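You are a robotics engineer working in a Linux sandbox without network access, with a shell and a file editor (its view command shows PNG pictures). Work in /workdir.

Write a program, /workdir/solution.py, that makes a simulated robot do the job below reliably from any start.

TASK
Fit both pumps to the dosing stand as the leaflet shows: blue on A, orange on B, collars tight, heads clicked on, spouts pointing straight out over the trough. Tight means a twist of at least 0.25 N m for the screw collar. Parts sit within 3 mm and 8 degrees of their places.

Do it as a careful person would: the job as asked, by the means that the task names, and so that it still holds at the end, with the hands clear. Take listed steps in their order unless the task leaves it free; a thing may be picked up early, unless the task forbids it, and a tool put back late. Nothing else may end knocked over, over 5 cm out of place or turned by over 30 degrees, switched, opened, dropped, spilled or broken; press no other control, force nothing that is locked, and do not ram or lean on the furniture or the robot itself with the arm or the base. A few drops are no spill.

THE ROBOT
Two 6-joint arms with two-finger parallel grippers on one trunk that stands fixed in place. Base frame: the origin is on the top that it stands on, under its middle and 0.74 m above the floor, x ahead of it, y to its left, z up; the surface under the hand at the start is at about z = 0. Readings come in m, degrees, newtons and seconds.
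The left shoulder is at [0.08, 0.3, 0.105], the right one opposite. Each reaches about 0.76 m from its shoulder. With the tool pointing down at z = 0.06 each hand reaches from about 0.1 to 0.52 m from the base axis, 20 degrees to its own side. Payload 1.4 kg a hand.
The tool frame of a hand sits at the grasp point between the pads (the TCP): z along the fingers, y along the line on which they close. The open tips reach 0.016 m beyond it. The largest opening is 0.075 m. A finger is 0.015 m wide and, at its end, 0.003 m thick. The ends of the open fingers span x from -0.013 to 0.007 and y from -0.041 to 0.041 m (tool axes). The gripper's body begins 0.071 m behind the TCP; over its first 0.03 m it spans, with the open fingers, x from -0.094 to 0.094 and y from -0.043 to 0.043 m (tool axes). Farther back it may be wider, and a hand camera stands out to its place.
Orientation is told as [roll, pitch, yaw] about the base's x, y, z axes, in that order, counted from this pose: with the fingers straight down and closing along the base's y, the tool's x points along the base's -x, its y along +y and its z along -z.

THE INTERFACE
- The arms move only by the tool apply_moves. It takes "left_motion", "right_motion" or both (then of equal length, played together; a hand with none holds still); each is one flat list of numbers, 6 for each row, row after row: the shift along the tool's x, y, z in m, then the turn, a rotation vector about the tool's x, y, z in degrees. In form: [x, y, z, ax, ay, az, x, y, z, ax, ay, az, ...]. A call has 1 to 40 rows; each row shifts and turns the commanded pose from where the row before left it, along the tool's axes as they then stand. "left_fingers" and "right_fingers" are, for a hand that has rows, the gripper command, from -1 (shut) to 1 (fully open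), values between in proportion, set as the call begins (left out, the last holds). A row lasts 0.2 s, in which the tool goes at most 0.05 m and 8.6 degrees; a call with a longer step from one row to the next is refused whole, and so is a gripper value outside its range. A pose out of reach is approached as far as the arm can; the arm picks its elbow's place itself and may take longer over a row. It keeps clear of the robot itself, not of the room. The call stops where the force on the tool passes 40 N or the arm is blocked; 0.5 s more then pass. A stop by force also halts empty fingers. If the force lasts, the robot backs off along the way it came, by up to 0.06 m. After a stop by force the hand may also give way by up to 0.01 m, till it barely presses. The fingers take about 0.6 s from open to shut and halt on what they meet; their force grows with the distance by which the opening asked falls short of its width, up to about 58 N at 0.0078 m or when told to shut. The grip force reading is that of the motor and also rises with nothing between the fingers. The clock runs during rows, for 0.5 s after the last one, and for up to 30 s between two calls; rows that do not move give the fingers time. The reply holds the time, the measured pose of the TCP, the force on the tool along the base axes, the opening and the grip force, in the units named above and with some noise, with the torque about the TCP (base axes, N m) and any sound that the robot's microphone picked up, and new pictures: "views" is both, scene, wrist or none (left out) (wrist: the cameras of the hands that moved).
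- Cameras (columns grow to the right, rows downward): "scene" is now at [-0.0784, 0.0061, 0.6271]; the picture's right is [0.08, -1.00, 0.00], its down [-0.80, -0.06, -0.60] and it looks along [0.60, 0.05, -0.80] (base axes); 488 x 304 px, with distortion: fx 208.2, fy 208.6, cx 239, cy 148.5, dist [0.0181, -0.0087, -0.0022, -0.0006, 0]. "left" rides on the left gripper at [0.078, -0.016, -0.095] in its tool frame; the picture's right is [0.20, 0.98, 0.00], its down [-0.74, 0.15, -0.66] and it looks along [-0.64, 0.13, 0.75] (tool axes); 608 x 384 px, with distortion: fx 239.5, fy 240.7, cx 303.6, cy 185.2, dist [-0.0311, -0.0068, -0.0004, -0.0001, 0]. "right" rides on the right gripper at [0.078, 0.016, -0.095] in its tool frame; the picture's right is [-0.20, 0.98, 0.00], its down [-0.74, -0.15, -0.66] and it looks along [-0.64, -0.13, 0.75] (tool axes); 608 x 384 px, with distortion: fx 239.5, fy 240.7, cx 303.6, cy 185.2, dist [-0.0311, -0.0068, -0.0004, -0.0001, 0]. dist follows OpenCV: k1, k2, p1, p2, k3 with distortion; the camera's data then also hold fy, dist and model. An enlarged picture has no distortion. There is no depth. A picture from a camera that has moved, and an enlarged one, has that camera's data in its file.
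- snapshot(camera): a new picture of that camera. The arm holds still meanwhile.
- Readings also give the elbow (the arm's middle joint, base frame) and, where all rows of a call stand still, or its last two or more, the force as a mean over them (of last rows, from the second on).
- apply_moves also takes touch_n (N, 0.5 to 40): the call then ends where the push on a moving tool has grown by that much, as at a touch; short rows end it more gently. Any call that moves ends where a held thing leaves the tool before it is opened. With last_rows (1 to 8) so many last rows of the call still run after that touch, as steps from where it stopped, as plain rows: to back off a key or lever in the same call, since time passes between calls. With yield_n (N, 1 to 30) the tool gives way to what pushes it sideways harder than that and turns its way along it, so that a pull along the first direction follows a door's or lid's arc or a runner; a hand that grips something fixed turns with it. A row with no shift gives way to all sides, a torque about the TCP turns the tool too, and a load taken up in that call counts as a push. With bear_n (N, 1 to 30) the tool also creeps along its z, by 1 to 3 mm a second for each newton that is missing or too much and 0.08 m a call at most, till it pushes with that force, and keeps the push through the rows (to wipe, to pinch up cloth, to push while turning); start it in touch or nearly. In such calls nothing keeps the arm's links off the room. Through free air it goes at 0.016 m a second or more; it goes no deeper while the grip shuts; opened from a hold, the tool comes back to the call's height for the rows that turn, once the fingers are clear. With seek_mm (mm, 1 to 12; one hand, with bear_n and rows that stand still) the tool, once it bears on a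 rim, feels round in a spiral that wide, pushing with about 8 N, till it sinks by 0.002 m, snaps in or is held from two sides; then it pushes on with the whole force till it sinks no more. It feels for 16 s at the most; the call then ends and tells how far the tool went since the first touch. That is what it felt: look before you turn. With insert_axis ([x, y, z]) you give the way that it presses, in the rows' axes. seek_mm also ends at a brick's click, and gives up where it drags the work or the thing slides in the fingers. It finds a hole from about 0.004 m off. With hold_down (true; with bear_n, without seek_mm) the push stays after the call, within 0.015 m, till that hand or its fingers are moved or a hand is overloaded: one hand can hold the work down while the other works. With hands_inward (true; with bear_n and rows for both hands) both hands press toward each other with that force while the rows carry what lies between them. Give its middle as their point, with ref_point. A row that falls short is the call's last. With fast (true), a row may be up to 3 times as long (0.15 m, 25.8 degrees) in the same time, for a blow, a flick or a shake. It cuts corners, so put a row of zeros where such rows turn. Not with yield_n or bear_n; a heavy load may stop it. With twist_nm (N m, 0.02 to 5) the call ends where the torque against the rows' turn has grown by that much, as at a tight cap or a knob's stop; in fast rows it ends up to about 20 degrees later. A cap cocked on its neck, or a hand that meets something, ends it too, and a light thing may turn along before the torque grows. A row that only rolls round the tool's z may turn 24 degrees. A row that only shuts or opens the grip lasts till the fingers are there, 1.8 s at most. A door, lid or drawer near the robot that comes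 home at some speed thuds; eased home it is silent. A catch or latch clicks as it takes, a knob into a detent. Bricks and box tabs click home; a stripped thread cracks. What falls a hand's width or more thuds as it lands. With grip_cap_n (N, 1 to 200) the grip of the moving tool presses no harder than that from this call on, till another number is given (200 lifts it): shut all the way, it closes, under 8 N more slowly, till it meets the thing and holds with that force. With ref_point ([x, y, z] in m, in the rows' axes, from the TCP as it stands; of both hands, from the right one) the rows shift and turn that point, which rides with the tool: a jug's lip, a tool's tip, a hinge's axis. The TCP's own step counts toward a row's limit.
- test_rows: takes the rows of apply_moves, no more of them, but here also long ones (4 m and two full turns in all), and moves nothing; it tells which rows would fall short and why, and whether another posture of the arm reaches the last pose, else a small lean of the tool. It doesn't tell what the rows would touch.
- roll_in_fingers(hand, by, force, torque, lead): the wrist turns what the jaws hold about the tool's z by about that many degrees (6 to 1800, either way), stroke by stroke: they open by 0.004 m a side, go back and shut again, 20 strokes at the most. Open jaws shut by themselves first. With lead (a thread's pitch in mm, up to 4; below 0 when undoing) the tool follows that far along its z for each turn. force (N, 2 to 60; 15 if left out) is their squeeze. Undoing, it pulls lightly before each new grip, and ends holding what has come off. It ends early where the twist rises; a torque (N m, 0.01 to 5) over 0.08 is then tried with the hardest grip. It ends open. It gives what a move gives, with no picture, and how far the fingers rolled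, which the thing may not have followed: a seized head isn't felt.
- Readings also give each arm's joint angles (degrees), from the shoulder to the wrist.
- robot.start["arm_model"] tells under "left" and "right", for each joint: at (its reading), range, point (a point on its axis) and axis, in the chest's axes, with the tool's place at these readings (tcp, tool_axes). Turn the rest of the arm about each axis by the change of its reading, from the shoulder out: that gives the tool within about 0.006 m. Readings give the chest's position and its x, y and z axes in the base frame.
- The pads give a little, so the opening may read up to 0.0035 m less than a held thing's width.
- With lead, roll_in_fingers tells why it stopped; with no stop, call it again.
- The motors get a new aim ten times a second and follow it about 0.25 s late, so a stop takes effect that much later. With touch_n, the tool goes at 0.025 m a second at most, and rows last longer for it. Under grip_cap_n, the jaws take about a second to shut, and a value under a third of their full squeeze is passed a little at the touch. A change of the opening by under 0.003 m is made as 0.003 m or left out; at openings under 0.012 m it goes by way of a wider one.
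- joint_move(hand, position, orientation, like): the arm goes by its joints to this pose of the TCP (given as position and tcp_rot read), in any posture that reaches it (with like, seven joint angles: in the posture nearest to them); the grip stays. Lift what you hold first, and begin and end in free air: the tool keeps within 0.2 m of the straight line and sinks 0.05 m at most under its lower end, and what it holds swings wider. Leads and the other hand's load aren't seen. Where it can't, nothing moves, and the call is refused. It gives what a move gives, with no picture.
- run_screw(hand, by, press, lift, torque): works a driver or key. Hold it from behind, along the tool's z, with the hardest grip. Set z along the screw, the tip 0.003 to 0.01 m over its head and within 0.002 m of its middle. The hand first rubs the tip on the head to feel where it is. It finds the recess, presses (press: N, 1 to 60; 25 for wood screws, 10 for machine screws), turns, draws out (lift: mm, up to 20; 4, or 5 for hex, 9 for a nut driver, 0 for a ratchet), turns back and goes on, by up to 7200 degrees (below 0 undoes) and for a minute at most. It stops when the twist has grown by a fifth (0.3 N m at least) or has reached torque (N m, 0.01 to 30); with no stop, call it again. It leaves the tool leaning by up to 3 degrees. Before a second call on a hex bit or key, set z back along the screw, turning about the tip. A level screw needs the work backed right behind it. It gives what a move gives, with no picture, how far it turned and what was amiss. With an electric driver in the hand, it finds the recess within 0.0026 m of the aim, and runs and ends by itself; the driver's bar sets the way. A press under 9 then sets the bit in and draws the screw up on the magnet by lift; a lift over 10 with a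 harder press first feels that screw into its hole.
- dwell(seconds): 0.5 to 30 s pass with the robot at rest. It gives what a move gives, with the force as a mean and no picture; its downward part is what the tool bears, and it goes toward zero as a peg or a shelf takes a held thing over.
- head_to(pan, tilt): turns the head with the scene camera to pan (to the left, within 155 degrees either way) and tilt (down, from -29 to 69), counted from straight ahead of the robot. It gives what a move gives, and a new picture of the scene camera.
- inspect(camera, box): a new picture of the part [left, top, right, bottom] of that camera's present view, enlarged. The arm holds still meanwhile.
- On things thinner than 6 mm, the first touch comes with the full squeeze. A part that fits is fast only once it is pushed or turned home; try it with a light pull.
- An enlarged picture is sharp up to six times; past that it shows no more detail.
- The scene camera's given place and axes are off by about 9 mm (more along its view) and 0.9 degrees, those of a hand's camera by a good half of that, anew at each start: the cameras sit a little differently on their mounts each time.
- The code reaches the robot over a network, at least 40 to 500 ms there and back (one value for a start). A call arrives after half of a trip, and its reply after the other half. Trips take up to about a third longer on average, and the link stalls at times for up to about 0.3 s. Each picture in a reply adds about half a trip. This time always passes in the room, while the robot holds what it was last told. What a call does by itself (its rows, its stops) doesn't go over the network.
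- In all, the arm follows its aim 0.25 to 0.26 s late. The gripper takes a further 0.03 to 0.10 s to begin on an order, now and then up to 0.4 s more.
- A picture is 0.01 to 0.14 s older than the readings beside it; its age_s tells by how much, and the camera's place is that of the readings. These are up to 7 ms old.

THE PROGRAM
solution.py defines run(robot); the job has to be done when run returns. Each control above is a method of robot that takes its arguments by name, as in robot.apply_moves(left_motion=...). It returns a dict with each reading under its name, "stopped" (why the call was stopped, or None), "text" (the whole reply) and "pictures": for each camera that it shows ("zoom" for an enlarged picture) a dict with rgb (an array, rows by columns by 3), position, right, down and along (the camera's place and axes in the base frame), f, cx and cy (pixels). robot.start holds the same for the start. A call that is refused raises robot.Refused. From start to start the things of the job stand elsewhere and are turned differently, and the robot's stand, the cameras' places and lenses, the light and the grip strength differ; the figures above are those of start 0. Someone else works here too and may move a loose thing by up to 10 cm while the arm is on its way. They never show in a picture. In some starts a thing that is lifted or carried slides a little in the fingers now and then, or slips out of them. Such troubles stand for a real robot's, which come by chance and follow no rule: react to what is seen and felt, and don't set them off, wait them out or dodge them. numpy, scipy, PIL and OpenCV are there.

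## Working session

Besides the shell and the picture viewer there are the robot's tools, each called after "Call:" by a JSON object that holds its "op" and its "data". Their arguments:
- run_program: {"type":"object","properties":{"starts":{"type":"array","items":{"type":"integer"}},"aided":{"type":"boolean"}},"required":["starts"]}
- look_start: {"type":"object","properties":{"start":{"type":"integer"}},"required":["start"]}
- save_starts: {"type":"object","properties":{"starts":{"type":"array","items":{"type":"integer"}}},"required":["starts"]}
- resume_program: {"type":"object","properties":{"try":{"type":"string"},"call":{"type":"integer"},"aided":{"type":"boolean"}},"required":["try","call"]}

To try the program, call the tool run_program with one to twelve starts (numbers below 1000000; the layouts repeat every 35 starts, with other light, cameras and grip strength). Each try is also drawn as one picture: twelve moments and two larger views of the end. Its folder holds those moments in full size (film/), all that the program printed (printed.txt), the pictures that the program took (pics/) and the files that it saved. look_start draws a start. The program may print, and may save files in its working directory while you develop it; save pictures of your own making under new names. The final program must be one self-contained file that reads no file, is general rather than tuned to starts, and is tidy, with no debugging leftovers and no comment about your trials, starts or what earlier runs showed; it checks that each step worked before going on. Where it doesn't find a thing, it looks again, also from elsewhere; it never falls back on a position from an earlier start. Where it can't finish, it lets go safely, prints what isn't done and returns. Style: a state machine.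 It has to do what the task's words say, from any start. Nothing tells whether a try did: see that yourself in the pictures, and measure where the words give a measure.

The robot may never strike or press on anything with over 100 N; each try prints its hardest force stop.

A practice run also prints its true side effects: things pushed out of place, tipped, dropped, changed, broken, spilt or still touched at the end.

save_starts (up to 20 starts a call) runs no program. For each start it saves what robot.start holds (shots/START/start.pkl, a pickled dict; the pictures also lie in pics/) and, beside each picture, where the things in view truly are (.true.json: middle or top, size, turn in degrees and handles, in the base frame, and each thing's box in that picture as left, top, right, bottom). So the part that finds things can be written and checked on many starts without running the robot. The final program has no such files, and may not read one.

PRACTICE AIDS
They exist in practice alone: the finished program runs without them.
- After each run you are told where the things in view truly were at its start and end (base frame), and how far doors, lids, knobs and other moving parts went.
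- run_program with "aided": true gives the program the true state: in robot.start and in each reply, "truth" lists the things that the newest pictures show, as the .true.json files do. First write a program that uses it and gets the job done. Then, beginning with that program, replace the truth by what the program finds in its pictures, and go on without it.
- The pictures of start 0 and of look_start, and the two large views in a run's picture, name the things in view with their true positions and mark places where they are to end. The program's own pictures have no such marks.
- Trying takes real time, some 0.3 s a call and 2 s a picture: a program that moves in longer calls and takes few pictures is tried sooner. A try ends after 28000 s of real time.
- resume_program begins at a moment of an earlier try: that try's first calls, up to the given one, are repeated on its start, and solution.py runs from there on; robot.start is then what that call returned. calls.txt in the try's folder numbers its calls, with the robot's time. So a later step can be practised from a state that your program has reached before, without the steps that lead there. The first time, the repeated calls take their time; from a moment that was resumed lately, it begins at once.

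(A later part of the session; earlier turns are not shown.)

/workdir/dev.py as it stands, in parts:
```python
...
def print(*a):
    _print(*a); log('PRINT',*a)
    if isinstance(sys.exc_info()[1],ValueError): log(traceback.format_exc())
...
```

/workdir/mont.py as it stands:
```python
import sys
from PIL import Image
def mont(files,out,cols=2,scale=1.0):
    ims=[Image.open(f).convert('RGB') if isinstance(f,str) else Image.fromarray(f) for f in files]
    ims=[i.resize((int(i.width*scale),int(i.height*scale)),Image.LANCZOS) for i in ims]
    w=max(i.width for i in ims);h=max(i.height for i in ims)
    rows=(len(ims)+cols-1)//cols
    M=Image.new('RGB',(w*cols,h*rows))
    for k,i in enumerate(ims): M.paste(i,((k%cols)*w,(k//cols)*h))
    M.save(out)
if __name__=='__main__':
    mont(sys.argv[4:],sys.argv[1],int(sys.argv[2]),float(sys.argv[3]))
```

View /workdir/runs/033_start214/film.png

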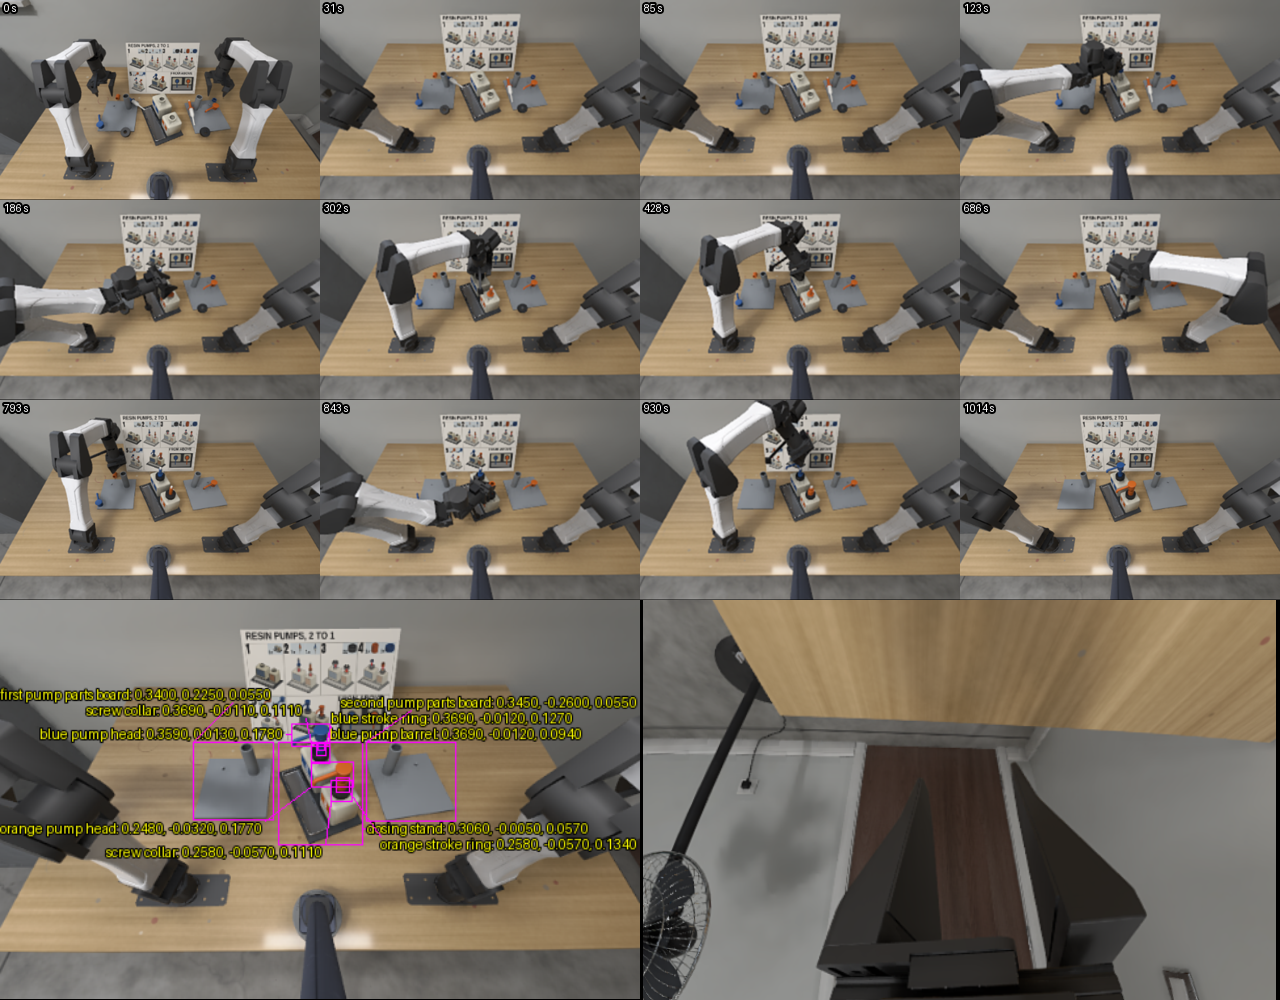

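Call:
{"op": "run_program", "data": {"starts": [351,353,355,357,359,360,362,364,366,368,372,375]}}

```text
start 351: the program ran to its end; ended at 854 s after 533 calls; force stops 0; side effects: none; picture: runs/034_start351/film.png
truly, at the start (base frame, m): dosing stand middle [0.233, 0.037, 0.057], turned 0.0 degrees; blue pump barrel middle [0.288, 0.245, 0.022], turned 100.0 degrees; blue stroke ring middle [0.271, -0.185, 0.014], turned 48.0 degrees; orange pump barrel middle [0.339, -0.217, 0.022], turned -130.0 degrees; orange stroke ring middle [0.276, 0.327, 0.022], turned -133.0 degrees; screw collar middle [0.207, 0.198, 0.018], turned -47.0 degrees; blue pump head middle [0.386, 0.321, 0.022], turned 175.0 degrees; screw collar middle [0.217, -0.149, 0.018], turned 88.0 degrees; orange pump head middle [0.247, -0.338, 0.017], turned -10.0 degrees; first pump parts board middle [0.29, 0.275, 0.055], turned -90.0 degrees; second pump parts board middle [0.29, -0.216, 0.055], turned -91.0 degrees; pump leaflet middle [0.574, 0.032, 0.133], turned -76.0 degrees
truly, at the end (base frame, m): dosing stand middle [0.233, 0.037, 0.057], turned 0.0 degrees; blue pump barrel middle [0.178, 0.067, 0.094], turned 58.0 degrees; blue stroke ring middle [0.178, 0.067, 0.127], turned 112.0 degrees; orange pump barrel middle [0.298, 0.067, 0.094], turned 170.0 degrees; orange stroke ring middle [0.298, 0.068, 0.134], turned 168.0 degrees; screw collar middle [0.297, 0.067, 0.111], turned -117.0 degrees; blue pump head middle [0.178, 0.04, 0.178], turned 0.0 degrees; screw collar middle [0.177, 0.067, 0.111], turned 65.0 degrees; orange pump head middle [0.299, 0.04, 0.177], turned 1.0 degrees; first pump parts board middle [0.29, 0.274, 0.055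], turned -90.0 degrees; second pump parts board middle [0.29, -0.216, 0.055], turned -91.0 degrees
Both pumps are fitted.

start 353: the program ran to its end; ended at 878 s after 562 calls; force stops 0; side effects: none; picture: runs/034_start353/film.png
truly, at the start (base frame, m): dosing stand middle [0.309, 0.039, 0.057], turned -9.0 degrees; blue pump barrel middle [0.267, 0.242, 0.022], turned 163.0 degrees; blue stroke ring middle [0.359, -0.209, 0.014], turned 176.0 degrees; orange pump barrel middle [0.235, -0.305, 0.019], turned -77.0 degrees; orange stroke ring middle [0.27, 0.359, 0.022], turned 98.0 degrees; screw collar middle [0.331, 0.225, 0.018], turned 179.0 degrees; blue pump head middle [0.436, 0.257, 0.022], turned -172.0 degrees; screw collar middle [0.253, -0.169, 0.018], turned 116.0 degrees; orange pump head middle [0.396, -0.29, 0.022], turned -126.0 degrees; first pump parts board middle [0.342, 0.282, 0.055], turned -89.0 degrees; second pump parts board middle [0.34, -0.215, 0.055], turned -90.0 degrees; pump leaflet middle [0.587, 0.087, 0.133], turned -89.0 degrees
truly, at the end (base frame, m): dosing stand middle [0.309, 0.038, 0.057], turned -9.0 degrees; blue pump barrel middle [0.258, 0.077, 0.094], turned 35.0 degrees; blue stroke ring middle [0.257, 0.078, 0.127], turned -177.0 degrees; orange pump barrel middle [0.377, 0.058, 0.094], turned 145.0 degrees; orange stroke ring middle [0.377, 0.059, 0.134], turned 41.0 degrees; screw collar middle [0.259, 0.077, 0.111], turned 117.0 degrees; blue pump head middle [0.254, 0.05, 0.177], turned -9.0 degrees; screw collar middle [0.377, 0.058, 0.111], turned 117.0 degrees; orange pump head middle [0.373, 0.031, 0.177], turned -9.0 degrees; first pump parts board middle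 [0.342, 0.282, 0.055], turned -89.0 degrees
Setback with the barrel of the orange pump: not found where expected: leaflet
Both pumps are fitted.

start 355: the program ran to its end; ended at 1081 s after 554 calls; force stops 0; side effects: none; picture: runs/034_start355/film.png
truly, at the start (base frame, m): dosing stand middle [0.289, -0.048, 0.057], turned -179.0 degrees; blue pump barrel middle [0.181, 0.114, 0.02], turned 121.0 degrees; blue stroke ring middle [0.227, -0.323, 0.014], turned 84.0 degrees; orange pump barrel middle [0.316, -0.301, 0.022], turned 113.0 degrees; orange stroke ring middle [0.306, 0.167, 0.022], turned -54.0 degrees; screw collar middle [0.278, 0.081, 0.018], turned -21.0 degrees; blue pump head middle [0.235, 0.294, 0.016], turned 141.0 degrees; screw collar middle [0.248, -0.218, 0.018], turned 41.0 degrees; orange pump head middle [0.334, -0.428, 0.012], turned -36.0 degrees; second pump parts board middle [0.298, -0.303, 0.055], turned -89.0 degrees; first pump parts board middle [0.29, 0.175, 0.055], turned -90.0 degrees; pump leaflet middle [0.558, -0.112, 0.133], turned -89.0 degrees
truly, at the end (base frame, m): dosing stand middle [0.289, -0.048, 0.057], turned -179.0 degrees; blue pump barrel middle [0.346, -0.077, 0.094], turned 36.0 degrees; blue stroke ring middle [0.345, -0.077, 0.127], turned -177.0 degrees; orange pump barrel middle [0.226, -0.08, 0.094], turned 136.0 degrees; orange stroke ring middle [0.226, -0.079, 0.134], turned -88.0 degrees; screw collar middle [0.226, -0.079, 0.111], turned -22.0 degrees; blue pump head middle [0.345, -0.05, 0.178], turned -180.0 degrees; screw collar middle [0.346, -0.077, 0.111], turned 72.0 degrees; orange pump head middle [0.226, -0.052, 0.177], turned -179.0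 degrees; second pump parts board middle [0.297, -0.302, 0.055], turned -89.0 degrees
Both pumps are fitted.

start 357: the program ran to its end; ended at 974 s after 544 calls; force stops 0; side effects: none; picture: runs/034_start357/film.png
truly, at the start (base frame, m): dosing stand middle [0.259, 0.015, 0.057], turned 1.0 degrees; blue pump barrel middle [0.457, 0.154, 0.014], turned 178.0 degrees; blue stroke ring middle [0.38, -0.188, 0.014], turned -158.0 degrees; orange pump barrel middle [0.425, -0.168, 0.02], turned -168.0 degrees; orange stroke ring middle [0.288, 0.226, 0.022], turned 101.0 degrees; screw collar middle [0.321, 0.149, 0.018], turned -43.0 degrees; blue pump head middle [0.367, 0.305, 0.022], turned 79.0 degrees; screw collar middle [0.325, -0.199, 0.018], turned 179.0 degrees; orange pump head middle [0.413, -0.311, 0.022], turned -56.0 degrees; second pump parts board middle [0.354, -0.271, 0.055], turned -83.0 degrees; first pump parts board middle [0.34, 0.225, 0.055], turned -90.0 degrees; pump leaflet middle [0.575, -0.02, 0.133], turned -90.0 degrees
truly, at the end (base frame, m): dosing stand middle [0.259, 0.015, 0.057], turned 1.0 degrees; blue pump barrel middle [0.204, 0.045, 0.094], turned 105.0 degrees; blue stroke ring middle [0.203, 0.045, 0.127], turned 38.0 degrees; orange pump barrel middle [0.323, 0.046, 0.094], turned 83.0 degrees; orange stroke ring middle [0.323, 0.047, 0.134], turned 80.0 degrees; screw collar middle [0.323, 0.045, 0.111], turned -102.0 degrees; blue pump head middle [0.204, 0.017, 0.177], turned 1.0 degrees; screw collar middle [0.203, 0.044, 0.111], turned -140.0 degrees; orange pump head middle [0.323, 0.019, 0.177], turned 1.0 degrees; second pump parts board middle [0.354, -0.271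, 0.055], turned -82.0 degrees; first pump parts board middle [0.34, 0.225, 0.055], turned -90.0 degrees
Both pumps are fitted.

start 359: the program ran to its end; ended at 884 s after 512 calls; force stops 0; side effects: none; picture: runs/034_start359/film.png
truly, at the start (base frame, m): dosing stand middle [0.319, -0.065, 0.057], turned 28.0 degrees; blue pump barrel middle [0.418, 0.125, 0.09], turned -61.0 degrees; blue stroke ring middle [0.25, -0.403, 0.013], turned -63.0 degrees; orange pump barrel middle [0.379, -0.295, 0.022], turned 33.0 degrees; orange stroke ring middle [0.317, 0.22, 0.022], turned 38.0 degrees; screw collar middle [0.29, 0.13, 0.018], turned -90.0 degrees; blue pump head middle [0.398, 0.213, 0.022], turned -23.0 degrees; screw collar middle [0.254, -0.266, 0.018], turned -89.0 degrees; orange pump head middle [0.354, -0.436, 0.016], turned 19.0 degrees; second pump parts board middle [0.347, -0.313, 0.055], turned -95.0 degrees; first pump parts board middle [0.34, 0.175, 0.055], turned -90.0 degrees; pump leaflet middle [0.619, -0.035, 0.133], turned -93.0 degrees
truly, at the end (base frame, m): dosing stand middle [0.319, -0.066, 0.057], turned 28.0 degrees; blue pump barrel middle [0.255, -0.066, 0.094], turned -97.0 degrees; blue stroke ring middle [0.254, -0.066, 0.127], turned 74.0 degrees; orange pump barrel middle [0.36, -0.009, 0.094], turned 136.0 degrees; orange stroke ring middle [0.36, -0.009, 0.134], turned 9.0 degrees; screw collar middle [0.361, -0.009, 0.111], turned -110.0 degrees; blue pump head middle [0.268, -0.09, 0.177], turned 29.0 degrees; screw collar middle [0.255, -0.066, 0.111], turned -43.0 degrees; orange pump head middle [0.374, -0.033, 0.178], turned 29.0 degrees; second pump parts board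 middle [0.347, -0.312, 0.055], turned -95.0 degrees
Both pumps are fitted.

start 360: the program ran to its end; ended at 959 s after 555 calls; force stops 0; side effects: none; picture: runs/034_start360/film.png
truly, at the start (base frame, m): dosing stand middle [0.262, -0.027, 0.057], turned -4.0 degrees; blue pump barrel middle [0.418, 0.27, 0.022], turned -32.0 degrees; blue stroke ring middle [0.307, -0.282, 0.014], turned -128.0 degrees; orange pump barrel middle [0.354, -0.229, 0.022], turned 30.0 degrees; orange stroke ring middle [0.388, 0.344, 0.013], turned 179.0 degrees; screw collar middle [0.298, 0.162, 0.018], turned -127.0 degrees; blue pump head middle [0.288, 0.301, 0.022], turned 170.0 degrees; screw collar middle [0.266, -0.37, 0.016], turned -164.0 degrees; orange pump head middle [0.423, -0.321, 0.022], turned -6.0 degrees; second pump parts board middle [0.34, -0.265, 0.055], turned -90.0 degrees; first pump parts board middle [0.34, 0.225, 0.055], turned -90.0 degrees; pump leaflet middle [0.603, 0.03, 0.133], turned -85.0 degrees
truly, at the end (base frame, m): dosing stand middle [0.263, -0.027, 0.057], turned -4.0 degrees; blue pump barrel middle [0.209, 0.006, 0.094], turned -75.0 degrees; blue stroke ring middle [0.208, 0.006, 0.127], turned -154.0 degrees; orange pump barrel middle [0.328, -0.001, 0.094], turned 162.0 degrees; orange stroke ring middle [0.328, -0.001, 0.134], turned 119.0 degrees; screw collar middle [0.209, 0.006, 0.111], turned -166.0 degrees; blue pump head middle [0.207, -0.021, 0.177], turned -3.0 degrees; screw collar middle [0.328, -0.001, 0.111], turned -50.0 degrees; orange pump head middle [0.327, -0.028, 0.178], turned -4.0 degrees; second pump parts board middle [0.34, -0.265, 0.055], turned -90.0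 degrees; first pump parts board middle [0.34, 0.225, 0.055], turned -90.0 degrees
Both pumps are fitted.

start 362: the program ran to its end; ended at 972 s after 572 calls; force stops 0; side effects: none; picture: runs/034_start362/film.png
truly, at the start (base frame, m): dosing stand middle [0.27, 0.008, 0.057], turned -2.0 degrees; blue pump barrel middle [0.422, 0.179, 0.022], turned -8.0 degrees; blue stroke ring middle [0.33, -0.256, 0.014], turned -172.0 degrees; orange pump barrel middle [0.276, -0.252, 0.022], turned -139.0 degrees; orange stroke ring middle [0.267, 0.346, 0.013], turned 171.0 degrees; screw collar middle [0.278, 0.163, 0.018], turned 87.0 degrees; blue pump head middle [0.382, 0.31, 0.022], turned -172.0 degrees; screw collar middle [0.27, -0.179, 0.018], turned -176.0 degrees; orange pump head middle [0.353, -0.348, 0.022], turned 176.0 degrees; second pump parts board middle [0.34, -0.269, 0.055], turned -97.0 degrees; first pump parts board middle [0.34, 0.225, 0.055], turned -90.0 degrees; pump leaflet middle [0.592, -0.001, 0.133], turned -93.0 degrees
truly, at the end (base frame, m): dosing stand middle [0.27, 0.008, 0.057], turned -2.0 degrees; blue pump barrel middle [0.215, 0.039, 0.094], turned 25.0 degrees; blue stroke ring middle [0.215, 0.04, 0.127], turned 29.0 degrees; orange pump barrel middle [0.335, 0.035, 0.094], turned 133.0 degrees; orange stroke ring middle [0.335, 0.035, 0.134], turned -2.0 degrees; screw collar middle [0.215, 0.04, 0.111], turned 39.0 degrees; blue pump head middle [0.214, 0.012, 0.177], turned -2.0 degrees; screw collar middle [0.335, 0.036, 0.111], turned -170.0 degrees; orange pump head middle [0.334, 0.008, 0.178], turned -2.0 degrees; second pump parts board middle [0.34, -0.269, 0.055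], turned -97.0 degrees; first pump parts board middle [0.34, 0.225, 0.055], turned -90.0 degrees
Both pumps are fitted.

start 364: the program ran to its end; ended at 795 s after 486 calls; force stops 0; side effects: none; picture: runs/034_start364/film.png
truly, at the start (base frame, m): dosing stand middle [0.336, -0.032, 0.057], turned -90.0 degrees; blue pump barrel middle [0.357, 0.141, 0.022], turned -108.0 degrees; blue stroke ring middle [0.258, -0.328, 0.014], turned -2.0 degrees; orange pump barrel middle [0.448, -0.267, 0.02], turned -92.0 degrees; orange stroke ring middle [0.264, 0.344, 0.013], turned -178.0 degrees; screw collar middle [0.265, 0.235, 0.018], turned -116.0 degrees; blue pump head middle [0.396, 0.317, 0.016], turned -46.0 degrees; screw collar middle [0.314, -0.25, 0.018], turned 155.0 degrees; orange pump head middle [0.352, -0.347, 0.022], turned -5.0 degrees; second pump parts board middle [0.34, -0.265, 0.055], turned -90.0 degrees; first pump parts board middle [0.34, 0.225, 0.055], turned -90.0 degrees; pump leaflet middle [0.605, -0.003, 0.133], turned -92.0 degrees
truly, at the end (base frame, m): dosing stand middle [0.336, -0.032, 0.057], turned -90.0 degrees; blue pump barrel middle [0.367, 0.024, 0.094], turned 136.0 degrees; blue stroke ring middle [0.366, 0.023, 0.127], turned 96.0 degrees; orange pump barrel middle [0.367, -0.097, 0.094], turned -16.0 degrees; orange stroke ring middle [0.367, -0.097, 0.134], turned 54.0 degrees; screw collar middle [0.366, -0.096, 0.111], turned 155.0 degrees; blue pump head middle [0.339, 0.024, 0.177], turned -90.0 degrees; screw collar middle [0.367, 0.024, 0.111], turned 177.0 degrees; orange pump head middle [0.339, -0.097, 0.177], turned -90.0 degrees; second pump parts board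 middle [0.34, -0.265, 0.055], turned -90.0 degrees; first pump parts board middle [0.34, 0.225, 0.055], turned -90.0 degrees
Both pumps are fitted.

start 366: the program ran to its end; ended at 889 s after 567 calls; force stops 0; side effects: none; picture: runs/034_start366/film.png
truly, at the start (base frame, m): dosing stand middle [0.334, 0.0, 0.057], turned -175.0 degrees; blue pump barrel middle [0.445, 0.133, 0.02], turned -150.0 degrees; blue stroke ring middle [0.312, -0.18, 0.014], turned 115.0 degrees; orange pump barrel middle [0.355, -0.197, 0.022], turned 136.0 degrees; orange stroke ring middle [0.291, 0.315, 0.022], turned -107.0 degrees; screw collar middle [0.272, 0.254, 0.018], turned 94.0 degrees; blue pump head middle [0.38, 0.266, 0.022], turned -134.0 degrees; screw collar middle [0.281, -0.242, 0.018], turned 75.0 degrees; orange pump head middle [0.268, -0.379, 0.015], turned 61.0 degrees; second pump parts board middle [0.341, -0.265, 0.055], turned -93.0 degrees; first pump parts board middle [0.34, 0.225, 0.055], turned -90.0 degrees; pump leaflet middle [0.617, 0.026, 0.133], turned -97.0 degrees
truly, at the end (base frame, m): dosing stand middle [0.334, 0.0, 0.057], turned -175.0 degrees; blue pump barrel middle [0.392, -0.025, 0.094], turned 18.0 degrees; blue stroke ring middle [0.392, -0.026, 0.127], turned 117.0 degrees; orange pump barrel middle [0.273, -0.035, 0.094], turned 37.0 degrees; orange stroke ring middle [0.273, -0.035, 0.134], turned -164.0 degrees; screw collar middle [0.392, -0.026, 0.111], turned 30.0 degrees; blue pump head middle [0.39, 0.002, 0.178], turned -175.0 degrees; screw collar middle [0.273, -0.035, 0.111], turned 84.0 degrees; orange pump head middle [0.271, -0.008, 0.178], turned -175.0 degrees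; second pump parts board middle [0.341, -0.265, 0.055], turned -93.0 degrees; first pump parts board middle [0.34, 0.225, 0.055], turned -90.0 degrees
Both pumps are fitted.

start 368: the program ran to its end; ended at 1011 s after 573 calls; force stops 0; side effects: none; picture: runs/034_start368/film.png
truly, at the start (base frame, m): dosing stand middle [0.294, -0.146, 0.057], turned -161.0 degrees; blue pump barrel middle [0.362, 0.055, 0.022], turned -126.0 degrees; blue stroke ring middle [0.315, -0.404, 0.014], turned 151.0 degrees; orange pump barrel middle [0.24, -0.466, 0.02], turned 172.0 degrees; orange stroke ring middle [0.28, 0.2, 0.022], turned -93.0 degrees; screw collar middle [0.432, 0.048, 0.018], turned 82.0 degrees; blue pump head middle [0.231, 0.076, 0.022], turned -53.0 degrees; screw collar middle [0.323, -0.341, 0.018], turned 8.0 degrees; orange pump head middle [0.43, -0.435, 0.025], turned -84.0 degrees; second pump parts board middle [0.34, -0.365, 0.055], turned -90.0 degrees; first pump parts board middle [0.34, 0.125, 0.055], turned -90.0 degrees; pump leaflet middle [0.601, -0.2, 0.133], turned -88.0 degrees
truly, at the end (base frame, m): dosing stand middle [0.294, -0.146, 0.057], turned -161.0 degrees; blue pump barrel middle [0.357, -0.157, 0.094], turned 106.0 degrees; blue stroke ring middle [0.357, -0.156, 0.127], turned 160.0 degrees; orange pump barrel middle [0.243, -0.195, 0.094], turned 89.0 degrees; orange stroke ring middle [0.243, -0.194, 0.134], turned -118.0 degrees; screw collar middle [0.243, -0.195, 0.111], turned -20.0 degrees; blue pump head middle [0.349, -0.131, 0.177], turned -163.0 degrees; screw collar middle [0.357, -0.157, 0.111], turned -16.0 degrees; orange pump head middle [0.234, -0.169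, 0.178], turned -161.0 degrees; second pump parts board middle [0.34, -0.365, 0.055], turned -90.0 degrees
Setback with the ring of the blue pump: not found where expected: blue ring
Both pumps are fitted.

start 372: the program ran to its end; ended at 1055 s after 567 calls; force stops 0; side effects: none; picture: runs/034_start372/film.png
truly, at the start (base frame, m): dosing stand middle [0.305, -0.038, 0.057], turned 172.0 degrees; blue pump barrel middle [0.267, 0.319, 0.02], turned -29.0 degrees; blue stroke ring middle [0.365, -0.202, 0.014], turned 31.0 degrees; orange pump barrel middle [0.472, -0.254, 0.014], turned -170.0 degrees; orange stroke ring middle [0.337, 0.264, 0.022], turned -134.0 degrees; screw collar middle [0.319, 0.203, 0.018], turned -171.0 degrees; blue pump head middle [0.456, 0.275, 0.017], turned 140.0 degrees; screw collar middle [0.268, -0.192, 0.018], turned -18.0 degrees; orange pump head middle [0.46, -0.334, 0.017], turned 105.0 degrees; second pump parts board middle [0.34, -0.265, 0.055], turned -90.0 degrees; first pump parts board middle [0.34, 0.225, 0.055], turned -90.0 degrees; pump leaflet middle [0.575, -0.02, 0.133], turned -90.0 degrees
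truly, at the end (base frame, m): dosing stand middle [0.305, -0.038, 0.057], turned 172.0 degrees; blue pump barrel middle [0.356, -0.075, 0.094], turned 32.0 degrees; blue stroke ring middle [0.356, -0.076, 0.127], turned 93.0 degrees; orange pump barrel middle [0.238, -0.058, 0.094], turned -131.0 degrees; orange stroke ring middle [0.237, -0.059, 0.134], turned 168.0 degrees; screw collar middle [0.237, -0.058, 0.111], turned 127.0 degrees; blue pump head middle [0.361, -0.048, 0.177], turned 170.0 degrees; screw collar middle [0.356, -0.076, 0.111], turned -14.0 degrees; orange pump head middle [0.242, -0.031, 0.177], turned 170.0 degrees; second pump parts board middle [0.34, -0.265, 0.055], turned -90.0 degrees; first pump parts board middle [0.34, 0.225, 0.055], turned -90.0 degrees
Both pumps are fitted.

start 375: the program ran to its end; ended at 1115 s after 595 calls; force stops 0; side effects: none; picture: runs/034_start375/film.png
truly, at the start (base frame, m): dosing stand middle [0.197, -0.065, 0.057], turned -20.0 degrees; blue pump barrel middle [0.291, 0.167, 0.022], turned 13.0 degrees; blue stroke ring middle [0.367, -0.364, 0.014], turned -48.0 degrees; orange pump barrel middle [0.273, -0.341, 0.022], turned 109.0 degrees; orange stroke ring middle [0.272, 0.112, 0.022], turned 79.0 degrees; screw collar middle [0.279, 0.28, 0.016], turned 82.0 degrees; blue pump head middle [0.383, 0.273, 0.022], turned 135.0 degrees; screw collar middle [0.301, -0.222, 0.018], turned -100.0 degrees; second pump parts board middle [0.281, -0.295, 0.055], turned -91.0 degrees; first pump parts board middle [0.29, 0.175, 0.055], turned -90.0 degrees; pump leaflet middle [0.533, -0.012, 0.133], turned -93.0 degrees
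truly, at the end (base frame, m): dosing stand middle [0.197, -0.065, 0.057], turned -20.0 degrees; blue pump barrel middle [0.155, -0.018, 0.094], turned 80.0 degrees; blue stroke ring middle [0.155, -0.018, 0.127], turned 67.0 degrees; orange pump barrel middle [0.268, -0.059, 0.094], turned 117.0 degrees; orange stroke ring middle [0.268, -0.059, 0.134], turned 75.0 degrees; screw collar middle [0.155, -0.018, 0.111], turned -67.0 degrees; blue pump head middle [0.146, -0.044, 0.177], turned -19.0 degrees; screw collar middle [0.268, -0.059, 0.111], turned -41.0 degrees; orange pump head middle [0.26, -0.084, 0.177], turned -19.0 degrees; second pump parts board middle [0.281, -0.295, 0.055], turned -91.0 degrees
Both pumps are fitted.
```

```bash
cd /workdir
files=""; for d in runs/033_start* runs/034_start*; do f=$(ls $d/pics/*_zoom.png | sort -V | tail -1); files="$files $f"; done; rm -f v/a.png; python3 mont.py v/a.png 6 0.5 $files; python3 -c "
from PIL import Image; print(Image.open('/workdir/v/a.png').size)"
```

```text
(1464, 616)
```

View /workdir/v/a.png

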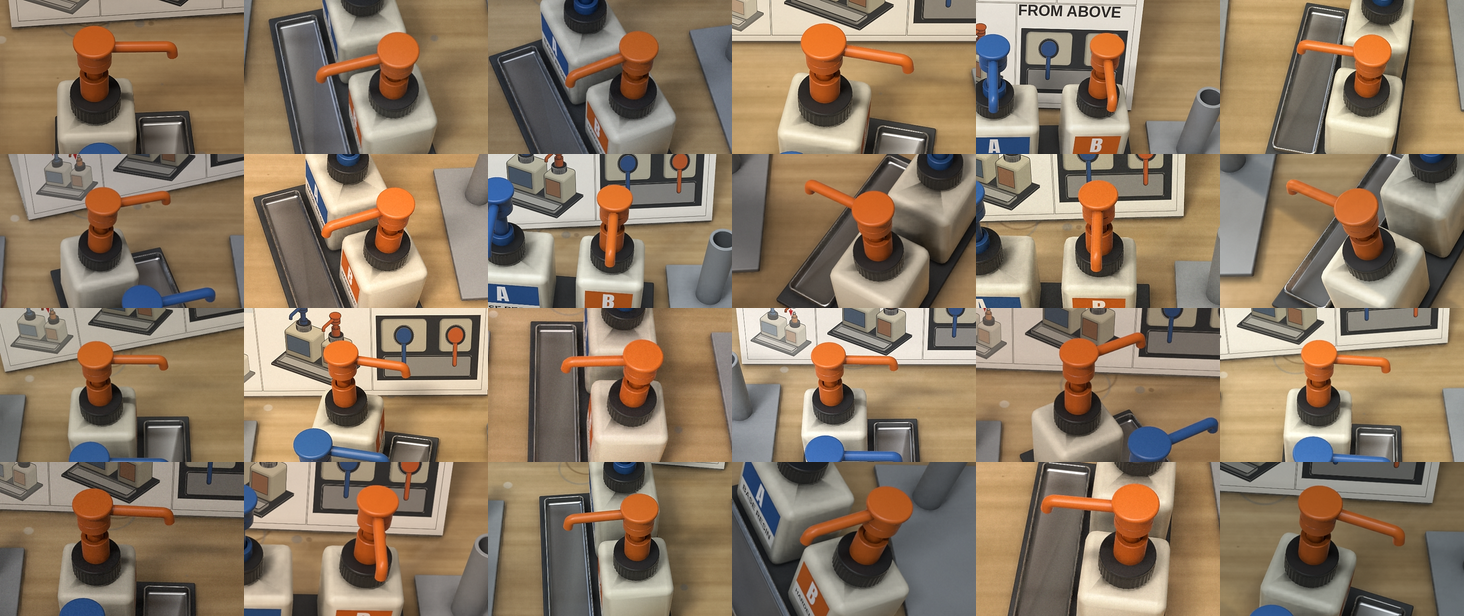

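```bash
cd /workdir && sed -n 1,40p solution.py && cat src/70_job.py | head -330
```

```text
"""Fits two pumps to the dosing stand, in the leaflet's order: barrels, collars, rings, heads.

Models of the things are fitted to the edges in each picture. One Kalman filter learns from these fits where the
things, the cameras and the soft arms truly are. A planner picks grips and ways that keep clear of everything.
Job, at the end of this file, is the state machine that does the work and checks each step.
"""
import contextlib
import functools
import heapq
import itertools

import cv2
import numpy as np
from scipy.linalg import block_diag
from scipy.spatial import KDTree
from scipy.spatial.transform import Rotation

MM = 0.001
DEG = np.pi / 180
EX, EY, EZ = np.eye(3)


# ---------------------------------------------------------------- frames

def turn(vector):
    return Rotation.from_rotvec(vector).as_matrix()


def turn_of(matrix):
    return Rotation.from_matrix(matrix[..., :3, :3]).as_rotvec()


def frame(rotation=np.eye(3), origin=np.zeros(3)):
    """A pose, or a stack of them."""
    result = np.zeros(np.broadcast_shapes(np.shape(rotation)[:-2], np.shape(origin)[:-1]) + (4, 4))
    result[..., :3, :3], result[..., :3, 3], result[..., 3, 3] = rotation, origin, 1.0
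    return result


def shift(x=0.0, y=0.0, z=0.0):
# ---------------------------------------------------------------- the job

# For each kind of part, in mm: the height of its seat over the neck; how far over that it comes clear of the pump;
# how far over that an edge of it can catch; and the height of that edge in the part.
SEATS = {'barrel': (0, 97, 41, -41), 'collar': (-13, 72.5, 45.2, 17.8), 'ring': (7, 52.5, 43, 0),
         'head': (49.8, 10, 9.5, 0)}
THREAD_DEPTH = 9 * MM
THREAD_TURN = 1090 * DEG
PIN_LENGTH = 9.5 * MM
TIGHT = 0.65    # The twist to be read on a tight collar: twice what is asked, and the joints' friction.
# Where a part that catches is tried next, along and across the hand camera's line of sight.
FUMBLES = np.array([(0, 0), (0, 0), (1.2, 0), (-1.2, 0), (0.6, 1), (-0.6, -1), (-0.6, 1), (0.6, -1),
                    (2.3, 0), (-2.3, 0)]) * MM


class Step:
    """One line of the leaflet: a part of this kind goes on the pump of this paint."""

    def __init__(self, scene, name, paint):
        self.name, self.paint = name, paint
        self.choices = [part for part in scene.parts if part.kind.name == name and part.kind.paint in (paint, BLACK)]
        self.base = scene.stand if name == 'barrel' else scene.barrels[paint]
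        height, self.entry, self.catch, self.edge = np.multiply(SEATS[name], MM)
        self.local = (frame(origin=NECKS[paint]) @ spin(EZ, heading(TO_TROUGH)) if name == 'barrel'
                      else shift(z=height))
        self.travel = THREAD_DEPTH * (name == 'collar')
        self.part = None
        self.done = False
        self.setbacks = self.regrips = self.searches = self.turned = 0
        self.doubted = set()

    @property
    def seat(self):
        return self.base.pose @ self.local

    def assume(self, part, height):
        """Takes it that the part is on the pump, this far above its seat."""
        self.part, part.known = part, True
        part.put(self.base, self.local @ shift(z=height), part.play(np.array([0.6, 0.6, 2]), np.array([1.5, 1.5, 3])))

    def __str__(self):
        return f'the {self.name} of the {PAINT_NAMES[self.paint]} pump'


class Job:
    """A state machine: each state is a method that returns the next one."""

    def __init__(self, robot):
        self.scene = Scene(robot)
        self.planner = Planner(self.scene)
        self.steps = [Step(self.scene, name, paint) for name in SEATS for paint in PAINT_NAMES]
        self.step, self.arm = self.steps[0], self.scene.arms[0]
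        self.part = self.plan = self.stroke = None
        self.looked_over = False
        self.state = self.begin

    def advance(self):
        if max(self.step.setbacks, self.step.regrips) > 12:
            self.state = self.give_up
        try:
            self.state = self.state()
        except (Setback, ValueError) as setback:
            print(f'Setback with {self.step}: {setback}')
            self.step.setbacks += 1
            self.state = self.recover

    # Finding and choosing

    def begin(self):
        for arm in self.scene.arms:
            arm.glide(tool_pose((0.36, 0.3 * arm.side, 0.2), 0, 20 * DEG), 25 * MM)
            self.park(arm)
        self.scene.survey()
        for arm in self.scene.arms:
            self.search_with([arm])
            self.search_with([arm])
        return self.choose

    def search(self):
        """Looks for the part from ever new places, ever less choosy, and now and then whether it is on its pump."""
        step = self.step
        step.searches += 1
        self.scene.leniency = min(self.scene.leniency + 0.015, 0.14)
        if step.searches % 5:
            self.search_with(self.scene.arms)
        else:
            step.assume(min(step.choices, key=lambda part: part.known), step.travel)
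        return self.choose

    def choose(self):
        if all(step.done for step in self.steps):
            return self.finish
        self.step = step = next(step for step in self.steps if not step.done)
        if not self.scene.stand.known:
            raise Setback('the stand is nowhere to be seen')
        if step.part:
            self.part = step.part
            return self.check
        parts = [part for part in step.choices if part in self.scene.loose_parts()]
        if not parts:
            return self.search
        self.scene.leniency = 0.0
        options = []
        for part in parts:
            seatings = self.planner.seatings(part, step)
            plan = self.planner.direct(part, postures_of(part), seatings)
            if plan:
                options.append((plan.cost, part, plan))
            if not plan or plan.cost > 5:
                cost, plan, _, _ = self.planner.aside(part, self.planner.picks(part), seatings)
                options.append((cost + 2 + step.regrips, part, plan))
        _, part, plan = min(options, key=lambda option: option[0])
        self.part, self.plan = (part, plan) if plan else self.planner.freeing(part)
        return self.approach

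    # Taking and carrying

    def approach(self):
        part, plan = self.part, self.plan
        if plan is None:
            part.known = part is self.step.part
            raise Setback('neither hand can take it')
        self.arm = arm = plan.arm
        self.looked_over = False
        part.reframe(inverse(part.pose) @ plan.pose)
        arm.set_jaws(plan.opening)
        self.travel(arm, backed_off(part.pose @ plan.tool, HOVER))
        self.heed(self.scene.search(arm.camera))
        self.heed(self.scene.look(arm.camera, part.corners), part)
        posture = arm.postures(part.pose @ plan.tool)
        if joint_room(posture) < 0 or self.planner.gaps(arm, posture[None])[0] < -2 * MM:
            self.step.regrips += 1
            return self.choose
        if not plan.grips:
            return self.shove
        arm.settle(backed_off(part.pose @ plan.tool, 25 * MM), 2 * MM)
        return self.grasp

    def shove(self):
        arm, part, plan = self.arm, self.part, self.plan
        self.step.regrips += 1
        for height in (25 * MM, 8 * MM, 0.0):
            arm.settle(shift(z=height) @ part.pose @ plan.tool, 1.5 * MM, TIP)
        arm.glide(plan.shove @ part.pose @ plan.tool, 3 * MM, False)
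        part.put(self.scene.room, plan.shove @ part.pose, part.play(5, 3))
        self.withdraw()
        return self.review

    def grasp(self):
        arm, part, plan = self.arm, self.part, self.plan
        arm.settle(part.pose @ plan.tool, 2 * MM)
        self.heed(self.scene.look(arm.camera, part.corners))
        arm.settle(part.pose @ plan.tool, MM)
        arm.set_jaws(0, 30)
        if abs(arm.opening - plan.grips.width) > 5 * MM:
            raise Setback('the jaws did not close on it')
        part.attach(arm.tool)
        arm.load = part
        return self.turn_head if part is self.step.part else self.lift

    def lift(self):
        """A part that does not come up is let go again: it may be fast on its pump."""
        if not self.withdraw():
            return self.release
        self.find_in_hand(2.5, 6.0)
        return self.carry

    def carry(self):
        arm, part, step = self.arm, self.part, self.step
        turns = spin(EZ, np.arange(0, 360 if part.kind.round else 1, 5) * DEG)
        costs = self.planner.rate_seating(arm, part, step.seat @ inverse(part.local @ turns), step, self.plan.opening)
        if part not in step.choices or not self.plan.grips.for_fitting or costs.min() > 4 + self.plan.cost:
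            return self.set_aside
        part.reframe(turns[costs.argmin()])
        self.travel(arm, self.tool_over_seat(step.entry + 10 * MM))
        self.find_in_hand(1.0, 3.0)
        self.heed(self.scene.look(arm.camera))
        return getattr(self, 'fit_' + step.name)

    def set_aside(self):
        self.step.regrips += 1
        self.lay_down(self.planner.seatings(self.part, self.step) if self.part in self.step.choices else [])
        return self.choose if self.part.known else self.review

    # Fitting

    def fit_barrel(self):
        self.align(103 * MM, -97 * MM, 2 * MM)
        self.watch()
        self.align(101 * MM, -97 * MM, 2 * MM)
        self.lower_to(58 * MM)
        self.enter()
        self.lower_to(MM, 15 * MM)
        return self.release

    def fit_collar(self):
        self.pass_pin()
        self.enter()
        self.lower_to(20 * MM)
        self.watch()
        self.align(15.5 * MM, 0.0, MM)
        return self.release

    def fit_ring(self):
        """A ring that binds on the stem is let go there, and slides on by itself."""
        self.pass_pin()
        self.enter()
        for height in (20 * MM, 4 * MM):
            if self.height() < height + 20 * MM:
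                self.arm.glide(self.tool_over_seat(height), 4 * MM, False)
        return self.release

    def fit_head(self):
        arm = self.arm
        arm.set_jaws(0)
        for offset in FUMBLES:
            self.align(14 * MM, 0.0, 2 * MM)
            self.watch()
            self.align(11.5 * MM, 0.0, 0.5 * MM, offset)
            arm.glide(self.tool_over_seat(6 * MM, offset), 2 * MM, False)
            for force in (5, 9):
                arm.push(self.tool_over_seat(6 * MM, offset), self.point_of_part(0.0), force)
            self.watch()
            if self.height() < 7.7 * MM:
                return self.press
            arm.glide(self.tool_over_seat(14 * MM), free=False)
        raise Setback('it does not go onto the pin')

    def press(self):
        arm, socket = self.arm, self.point_of_part(0.0)
        replies = (arm.push(self.tool_over_seat(3 * MM), socket, force)['text'] for force in range(13, 32, 3))
        if not any('snap' in reply or 'click' in reply for reply in replies):
            self.watch()
            if self.height() > 1.5 * MM:
                raise Setback('it does not click on')
        self.step.part = self.part
        arm.push(self.tool_over_seat(self.height()), socket, -6)
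        self.watch()
        if self.height() > 3 * MM:
            self.step.part = None
            raise Setback('it comes off under a light pull')
        return self.turn_head

    def turn_head(self):
        """Brings the spout of a head that is clicked on straight out over the trough."""
        for _ in range(4):
            if abs(self.misfit()[5]) < 2 * DEG:
                break
            self.arm.glide(self.tool_over_seat(self.height()), free=False)
            self.watch()
        return self.release

    def release(self):
        self.arm.relax()
        self.arm.set_jaws(self.plan.opening)
        self.arm.load = None
        self.step.assume(self.part, self.step.travel)
        self.withdraw()
        return self.check

    def check(self):
        """Makes sure that a part that was left on the pump sits as it should."""
        step, part = self.step, self.part
        if not self.find_on_pump():
            step.part, part.known = None, False
            raise Setback('it is not to be seen')
        misfit = self.misfit()
        if misfit[2] > step.travel + 3 * MM or length(misfit[3:5]) > 8 * DEG:
            step.part = None
            part.attach(self.scene.room)
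            raise Setback('it does not sit right')
        if step.name == 'collar':
            return self.take_collar
        if step.name == 'head' and abs(misfit[5]) > 4.5 * DEG:
            self.step.regrips += 1
            self.plan = self.planner.direct(part, [part.pose], self.planner.seatings(part, step))
            return self.approach
        step.done = True
        return self.choose

    # Screwing a collar down

    def take_collar(self):
        self.arm, self.stroke = self.planner.stroke(self.part, self.step)
        self.step.turned = 0.0
        self.arm.set_jaws(COLLAR_WIDTH + SLACK)
        self.travel(self.arm, shift(z=HOVER) @ self.stroke_poses()[-1])
        self.watch()
        self.arm.glide(self.stroke_poses()[-1])
        return self.screw

    def screw(self):
        arm, step = self.arm, self.step
        self.scene.stand.loosen(spread_of(np.array([0.4, 0.4, 0]), np.array([0, 0, 0.2])))
        self.part.loosen(self.part.play(np.array([0.2, 0.2, 1.0]), 0.4))
        self.watch(False)
        if self.height() / THREAD_DEPTH > 1.3 - 0.7 * step.turned / THREAD_TURN:
            raise Setback('it does not draw down')
        arm.drive(arm.postures(self.stroke_poses()[::-1]))
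        self.watch(False)
        poses = self.stroke_poses()
        arm.settle(poses[0], 1.2 * MM, PAD)
        arm.set_jaws(0, 40)
        if abs(arm.opening - COLLAR_WIDTH) > 5 * MM:
            raise Setback('the jaws did not close on it')
        left = self.height()
        step.turned += Grips.AZIMUTHS[len(poses) - 1]
        poses = shift(z=-np.minimum(np.linspace(0, 1.2 * MM, len(poses)), max(left, 0))) @ poses
        swing = (6 if left > 2 * MM else 3.5) * DEG
        poses = [pose for a, b in zip(poses, poses[1:]) for pose in steps_between(a, b, 0.01, swing)]
        if not arm.drive(arm.postures(np.array(poses)), False, twist_nm=0.25) and left < 3.5 * MM:
            return self.tighten
        arm.set_jaws(COLLAR_WIDTH + SLACK)
        return self.screw

    def tighten(self):
        arm, part = self.arm, self.part
        axis = inverse(arm.tool.pose) @ part.pose
        for _ in range(10):
            arm.send([arm.aim @ axis @ spin(EZ, -2 * DEG) @ inverse(axis)], 0, grip_cap_n=200)
            if arm.moment[2] > TIGHT:
                self.step.done = True
                break
        arm.relax()
        arm.set_jaws(COLLAR_WIDTH + SLACK)
        if not self.step.done:
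            return self.screw
        self.scene.stand.loosen(spread_of(np.array([1, 1, 0]), np.array([0, 0, 0.6])))
        part.loosen(part.play(np.array([0.2, 0.2, 1.0]), 0.4))
        self.withdraw()
```

```bash
cd /workdir && cat src/70_job.py | tail -n +331
```

```text
        self.watch()
        return self.choose

    # Setbacks and the end

    def recover(self):
        """Gets the hand clear of whatever it was doing."""
        arm, part, step = self.arm, self.arm.load, self.step
        self.planner.shun(arm)
        arm.relax()
        if part and (part is step.part or abs(arm.opening - self.plan.grips.width) > 0.4 * self.plan.grips.width):
            part.attach(self.scene.room)
            part.known, arm.load = False, None
            if length(self.misfit()[:2]) < 10 * MM:
                step.assume(part, step.travel)
        if not arm.load:
            arm.set_jaws(arm.opening + SLACK)
        if self.planner.gaps(arm, arm.joints[None])[0] < 15 * MM:
            self.withdraw()
        if self.scene.missing_parts():
            self.scene.search(arm.camera)
        return self.review

    def review(self):
        """Looks everything over anew."""
        self.scene.find_fixtures()
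        for arm in self.scene.arms:
            self.park(arm)
        self.scene.survey()
        if not self.arm.load:
            return self.choose
        self.find_in_hand(4.0, 15.0)
        return self.carry

    def give_up(self):
        with contextlib.suppress(Setback, ValueError):
            self.recover()
            if self.arm.load:
                self.lay_down([], looking=False)
            self.park(self.arm)
        print('Not done:', ', '.join(str(step) for step in self.steps if not step.done))

    def finish(self):
        """Takes the hands away, and then checks the heads once more."""
        for arm in self.scene.arms:
            self.park(arm)
        if self.looked_over:
            return print('Both pumps are fitted.')
        self.looked_over = True
        self.scene.find_fixtures()
        for step in self.steps:
            step.done = step.name != 'head'
        return self.choose

    # Moving a part over its pump

    def tool_over_seat(self, height, offset=(0, 0)):
        across = self.arm.tool.pose[:3, 1]
        aside = frame(origin=np.dot(offset, [np.cross(across, EZ), across]))
        return aside @ self.step.seat @ shift(z=height) @ inverse(self.part.local)

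    def point_of_part(self, height):
        return carry(self.part.local, EZ * height)

    def misfit(self):
        """The shift and the turn from the seat to the part."""
        pose = inverse(self.step.seat) @ self.part.pose
        yaw = heading(pose[:, 0])
        return twist_of(pose @ spin(EZ, -yaw)) + (0, 0, 0, 0, 0, yaw)

    def height(self):
        return self.misfit()[2]

    def stroke_poses(self):
        neck = self.scene.stand.pose @ frame(origin=NECKS[self.step.paint])
        return neck @ shift(z=carry(inverse(neck), self.part.pose[:3, 3])[2]) @ self.stroke

    def align(self, height, level, tolerance, offset=(0, 0)):
        """Holds the part at that height over its seat; the tolerance is for that level of the part."""
        self.arm.settle(self.tool_over_seat(height, offset), tolerance, self.point_of_part(level))

    def lower_to(self, height, shortfall=8 * MM):
        self.arm.glide(self.tool_over_seat(height), 4 * MM, False)
        if self.height() > height + shortfall:
            raise Setback('it sticks on its way down')

    def pass_pin(self):
        step = self.step
        self.align(step.entry + 4 * MM, step.edge, 2 * MM)
        self.watch()
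        self.align(step.catch + PIN_LENGTH + 3 * MM, step.edge, 1.2 * MM)

    def enter(self):
        """Lowers the part past the height at which it can catch; if it does, tries again beside the aim."""
        step = self.step
        for offset in FUMBLES:
            self.watch()
            self.align(step.catch + 3 * MM, step.edge, 0.5 * MM, offset)
            self.arm.glide(self.tool_over_seat(step.catch - 10 * MM, offset), 3 * MM, False)
            if self.height() < step.catch - 5 * MM:
                return
            self.arm.glide(self.tool_over_seat(step.catch + 3 * MM), free=False)
        raise Setback('it catches on its way down')

    def lay_down(self, seatings, looking=True):
        """Sets the held part down on a free spot, if possible one from which it can be fitted."""
        arm, part, plan = self.arm, self.part, self.plan
        _, plan, held, resting = self.planner.aside(part, [Plan(0.0, arm, part.pose, plan.grips, inverse(part.local))],
                                                    seatings)
        if plan is None:
            raise Setback('there is no room to set it down')
        self.travel(arm, backed_off(held @ plan.tool, HOVER))
        if looking:
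            self.find_in_hand(1.0, 3.0)
            self.heed(self.scene.look(arm.camera))
        arm.settle(shift(z=8 * MM) @ held @ inverse(part.local), 2 * MM)
        arm.glide(held @ inverse(part.local), 4 * MM, False)
        arm.set_jaws(plan.opening)
        arm.load = None
        part.attach(self.scene.room)
        self.withdraw()
        part.put(self.scene.room, resting, part.play(3, 6))
        part.known = self.scene.look(arm.camera, part.corners).get(part, False)

    # Looking

    def slacken(self, millimetres, degrees):
        """Allows that the held part has slid or turned between the jaws by about this much."""
        arm, part, middle = self.arm, self.part, self.plan.grips.middle
        pivot = transfer(frame(origin=middle[:3, 3]))
        part.loosen(pivot @ part.play(millimetres, degrees) @ pivot.T)
        ends = carry(middle, [EZ * 0.01, -EZ * 0.01])
        across = part.local[1, :3]
        gains = np.hstack([[across, across], np.cross(ends, across)]) @ part.gain_from(arm.tool)
        self.scene.room.measure(gains, -carry(part.local, ends)[:, 1], np.eye(2) * (0.6 * MM) ** 2)

    def find_in_hand(self, millimetres, degrees):
        self.slacken(millimetres, degrees)
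        self.heed(self.scene.refine(self.arm.camera.take(self.part.corners), [self.part]), self.part)

    def find_on_pump(self):
        """Seeks the part where it should be and where it may have caught, then again with the arm out of the way."""
        for attempt, height in enumerate([np.clip(self.height(), 0, self.step.travel), self.step.catch] * 2):
            self.step.assume(self.part, height)
            if attempt == 2:
                self.park(self.arm)
            if self.look_at_pump([self.arm.camera, self.scene.camera]).get(self.part):
                return True
        return False

    def look_at_pump(self, cameras):
        """Looks closely at the part and the pump that it goes on, and tells what any of the cameras found."""
        neck = self.scene.stand.pose @ frame(origin=NECKS[self.step.paint])
        points = np.vstack([self.part.corners, carry(neck, circle(0.025, -0.016))])
        points, verdicts = points[points[:, 2] > 0.09], {}
        for camera in cameras:
            if camera.lens.shows(carry(inverse(camera.pose), points), 20).any():
                for thing, found in self.scene.look(camera, points).items():
                    verdicts[thing] = found or verdicts.get(thing, False)
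        return verdicts

    def watch(self, also_from_head=True):
        if self.arm.load:
            self.slacken(0.5, 1.5)
        self.heed(self.look_at_pump([self.arm.camera] + [self.scene.camera] * also_from_head))

    def heed(self, verdicts, needed=None):
        """A thing that wasn't found is a setback: always if it is needed, else once in a step."""
        missed = {thing for thing, found in verdicts.items() if not found} - self.step.doubted
        if needed and not verdicts.get(needed):
            missed.add(needed)
            needed.known = needed.parent is not self.scene.room
        self.step.doubted |= missed
        if missed:
            raise Setback('not found where expected: ' + ', '.join(sorted(thing.name for thing in missed)))

    def search_with(self, arms):
        self.arm, pose = self.planner.vantage(arms)
        self.travel(self.arm, pose)
        self.scene.search(self.arm.camera)

    # Moving the arms

    def withdraw(self):
        """Takes the hand out of close quarters, and tells whether it has come that far."""
        pose = self.planner.way_out(self.arm)
        self.arm.glide(pose, 8 * MM, False)
        return length(pose[:3, 3] - self.arm.tool.pose[:3, 3]) < 18 * MM

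    def travel(self, arm, pose):
        """Takes the tool to that pose. An empty hand stops to get its bearings before it enters close quarters."""
        for other in self.scene.arms:
            if other is not arm:
                self.park(other)
        route = self.planner.route(arm, arm.postures(pose))
        roomy = np.flatnonzero(self.planner.gaps(arm, route) > 18 * MM)
        if not arm.load and len(roomy) and roomy[-1] < len(route) - 1:
            arm.drive(route[:roomy[-1] + 1])
            self.scene.look(arm.camera)
            route = self.planner.route(arm, arm.postures(pose))
        arm.drive(route)

    def park(self, arm):
        pose = tool_pose((0.14, 0.56 * arm.side, 0.2), 72 * DEG * arm.side, 20 * DEG)
        if length(arm.tool.pose[:3, 3] - pose[:3, 3]) > 0.04:
            arm.drive(self.planner.route(arm, arm.postures(pose)))


def run(robot):
    job = Job(robot)
    while job.state:
        job.advance()
```

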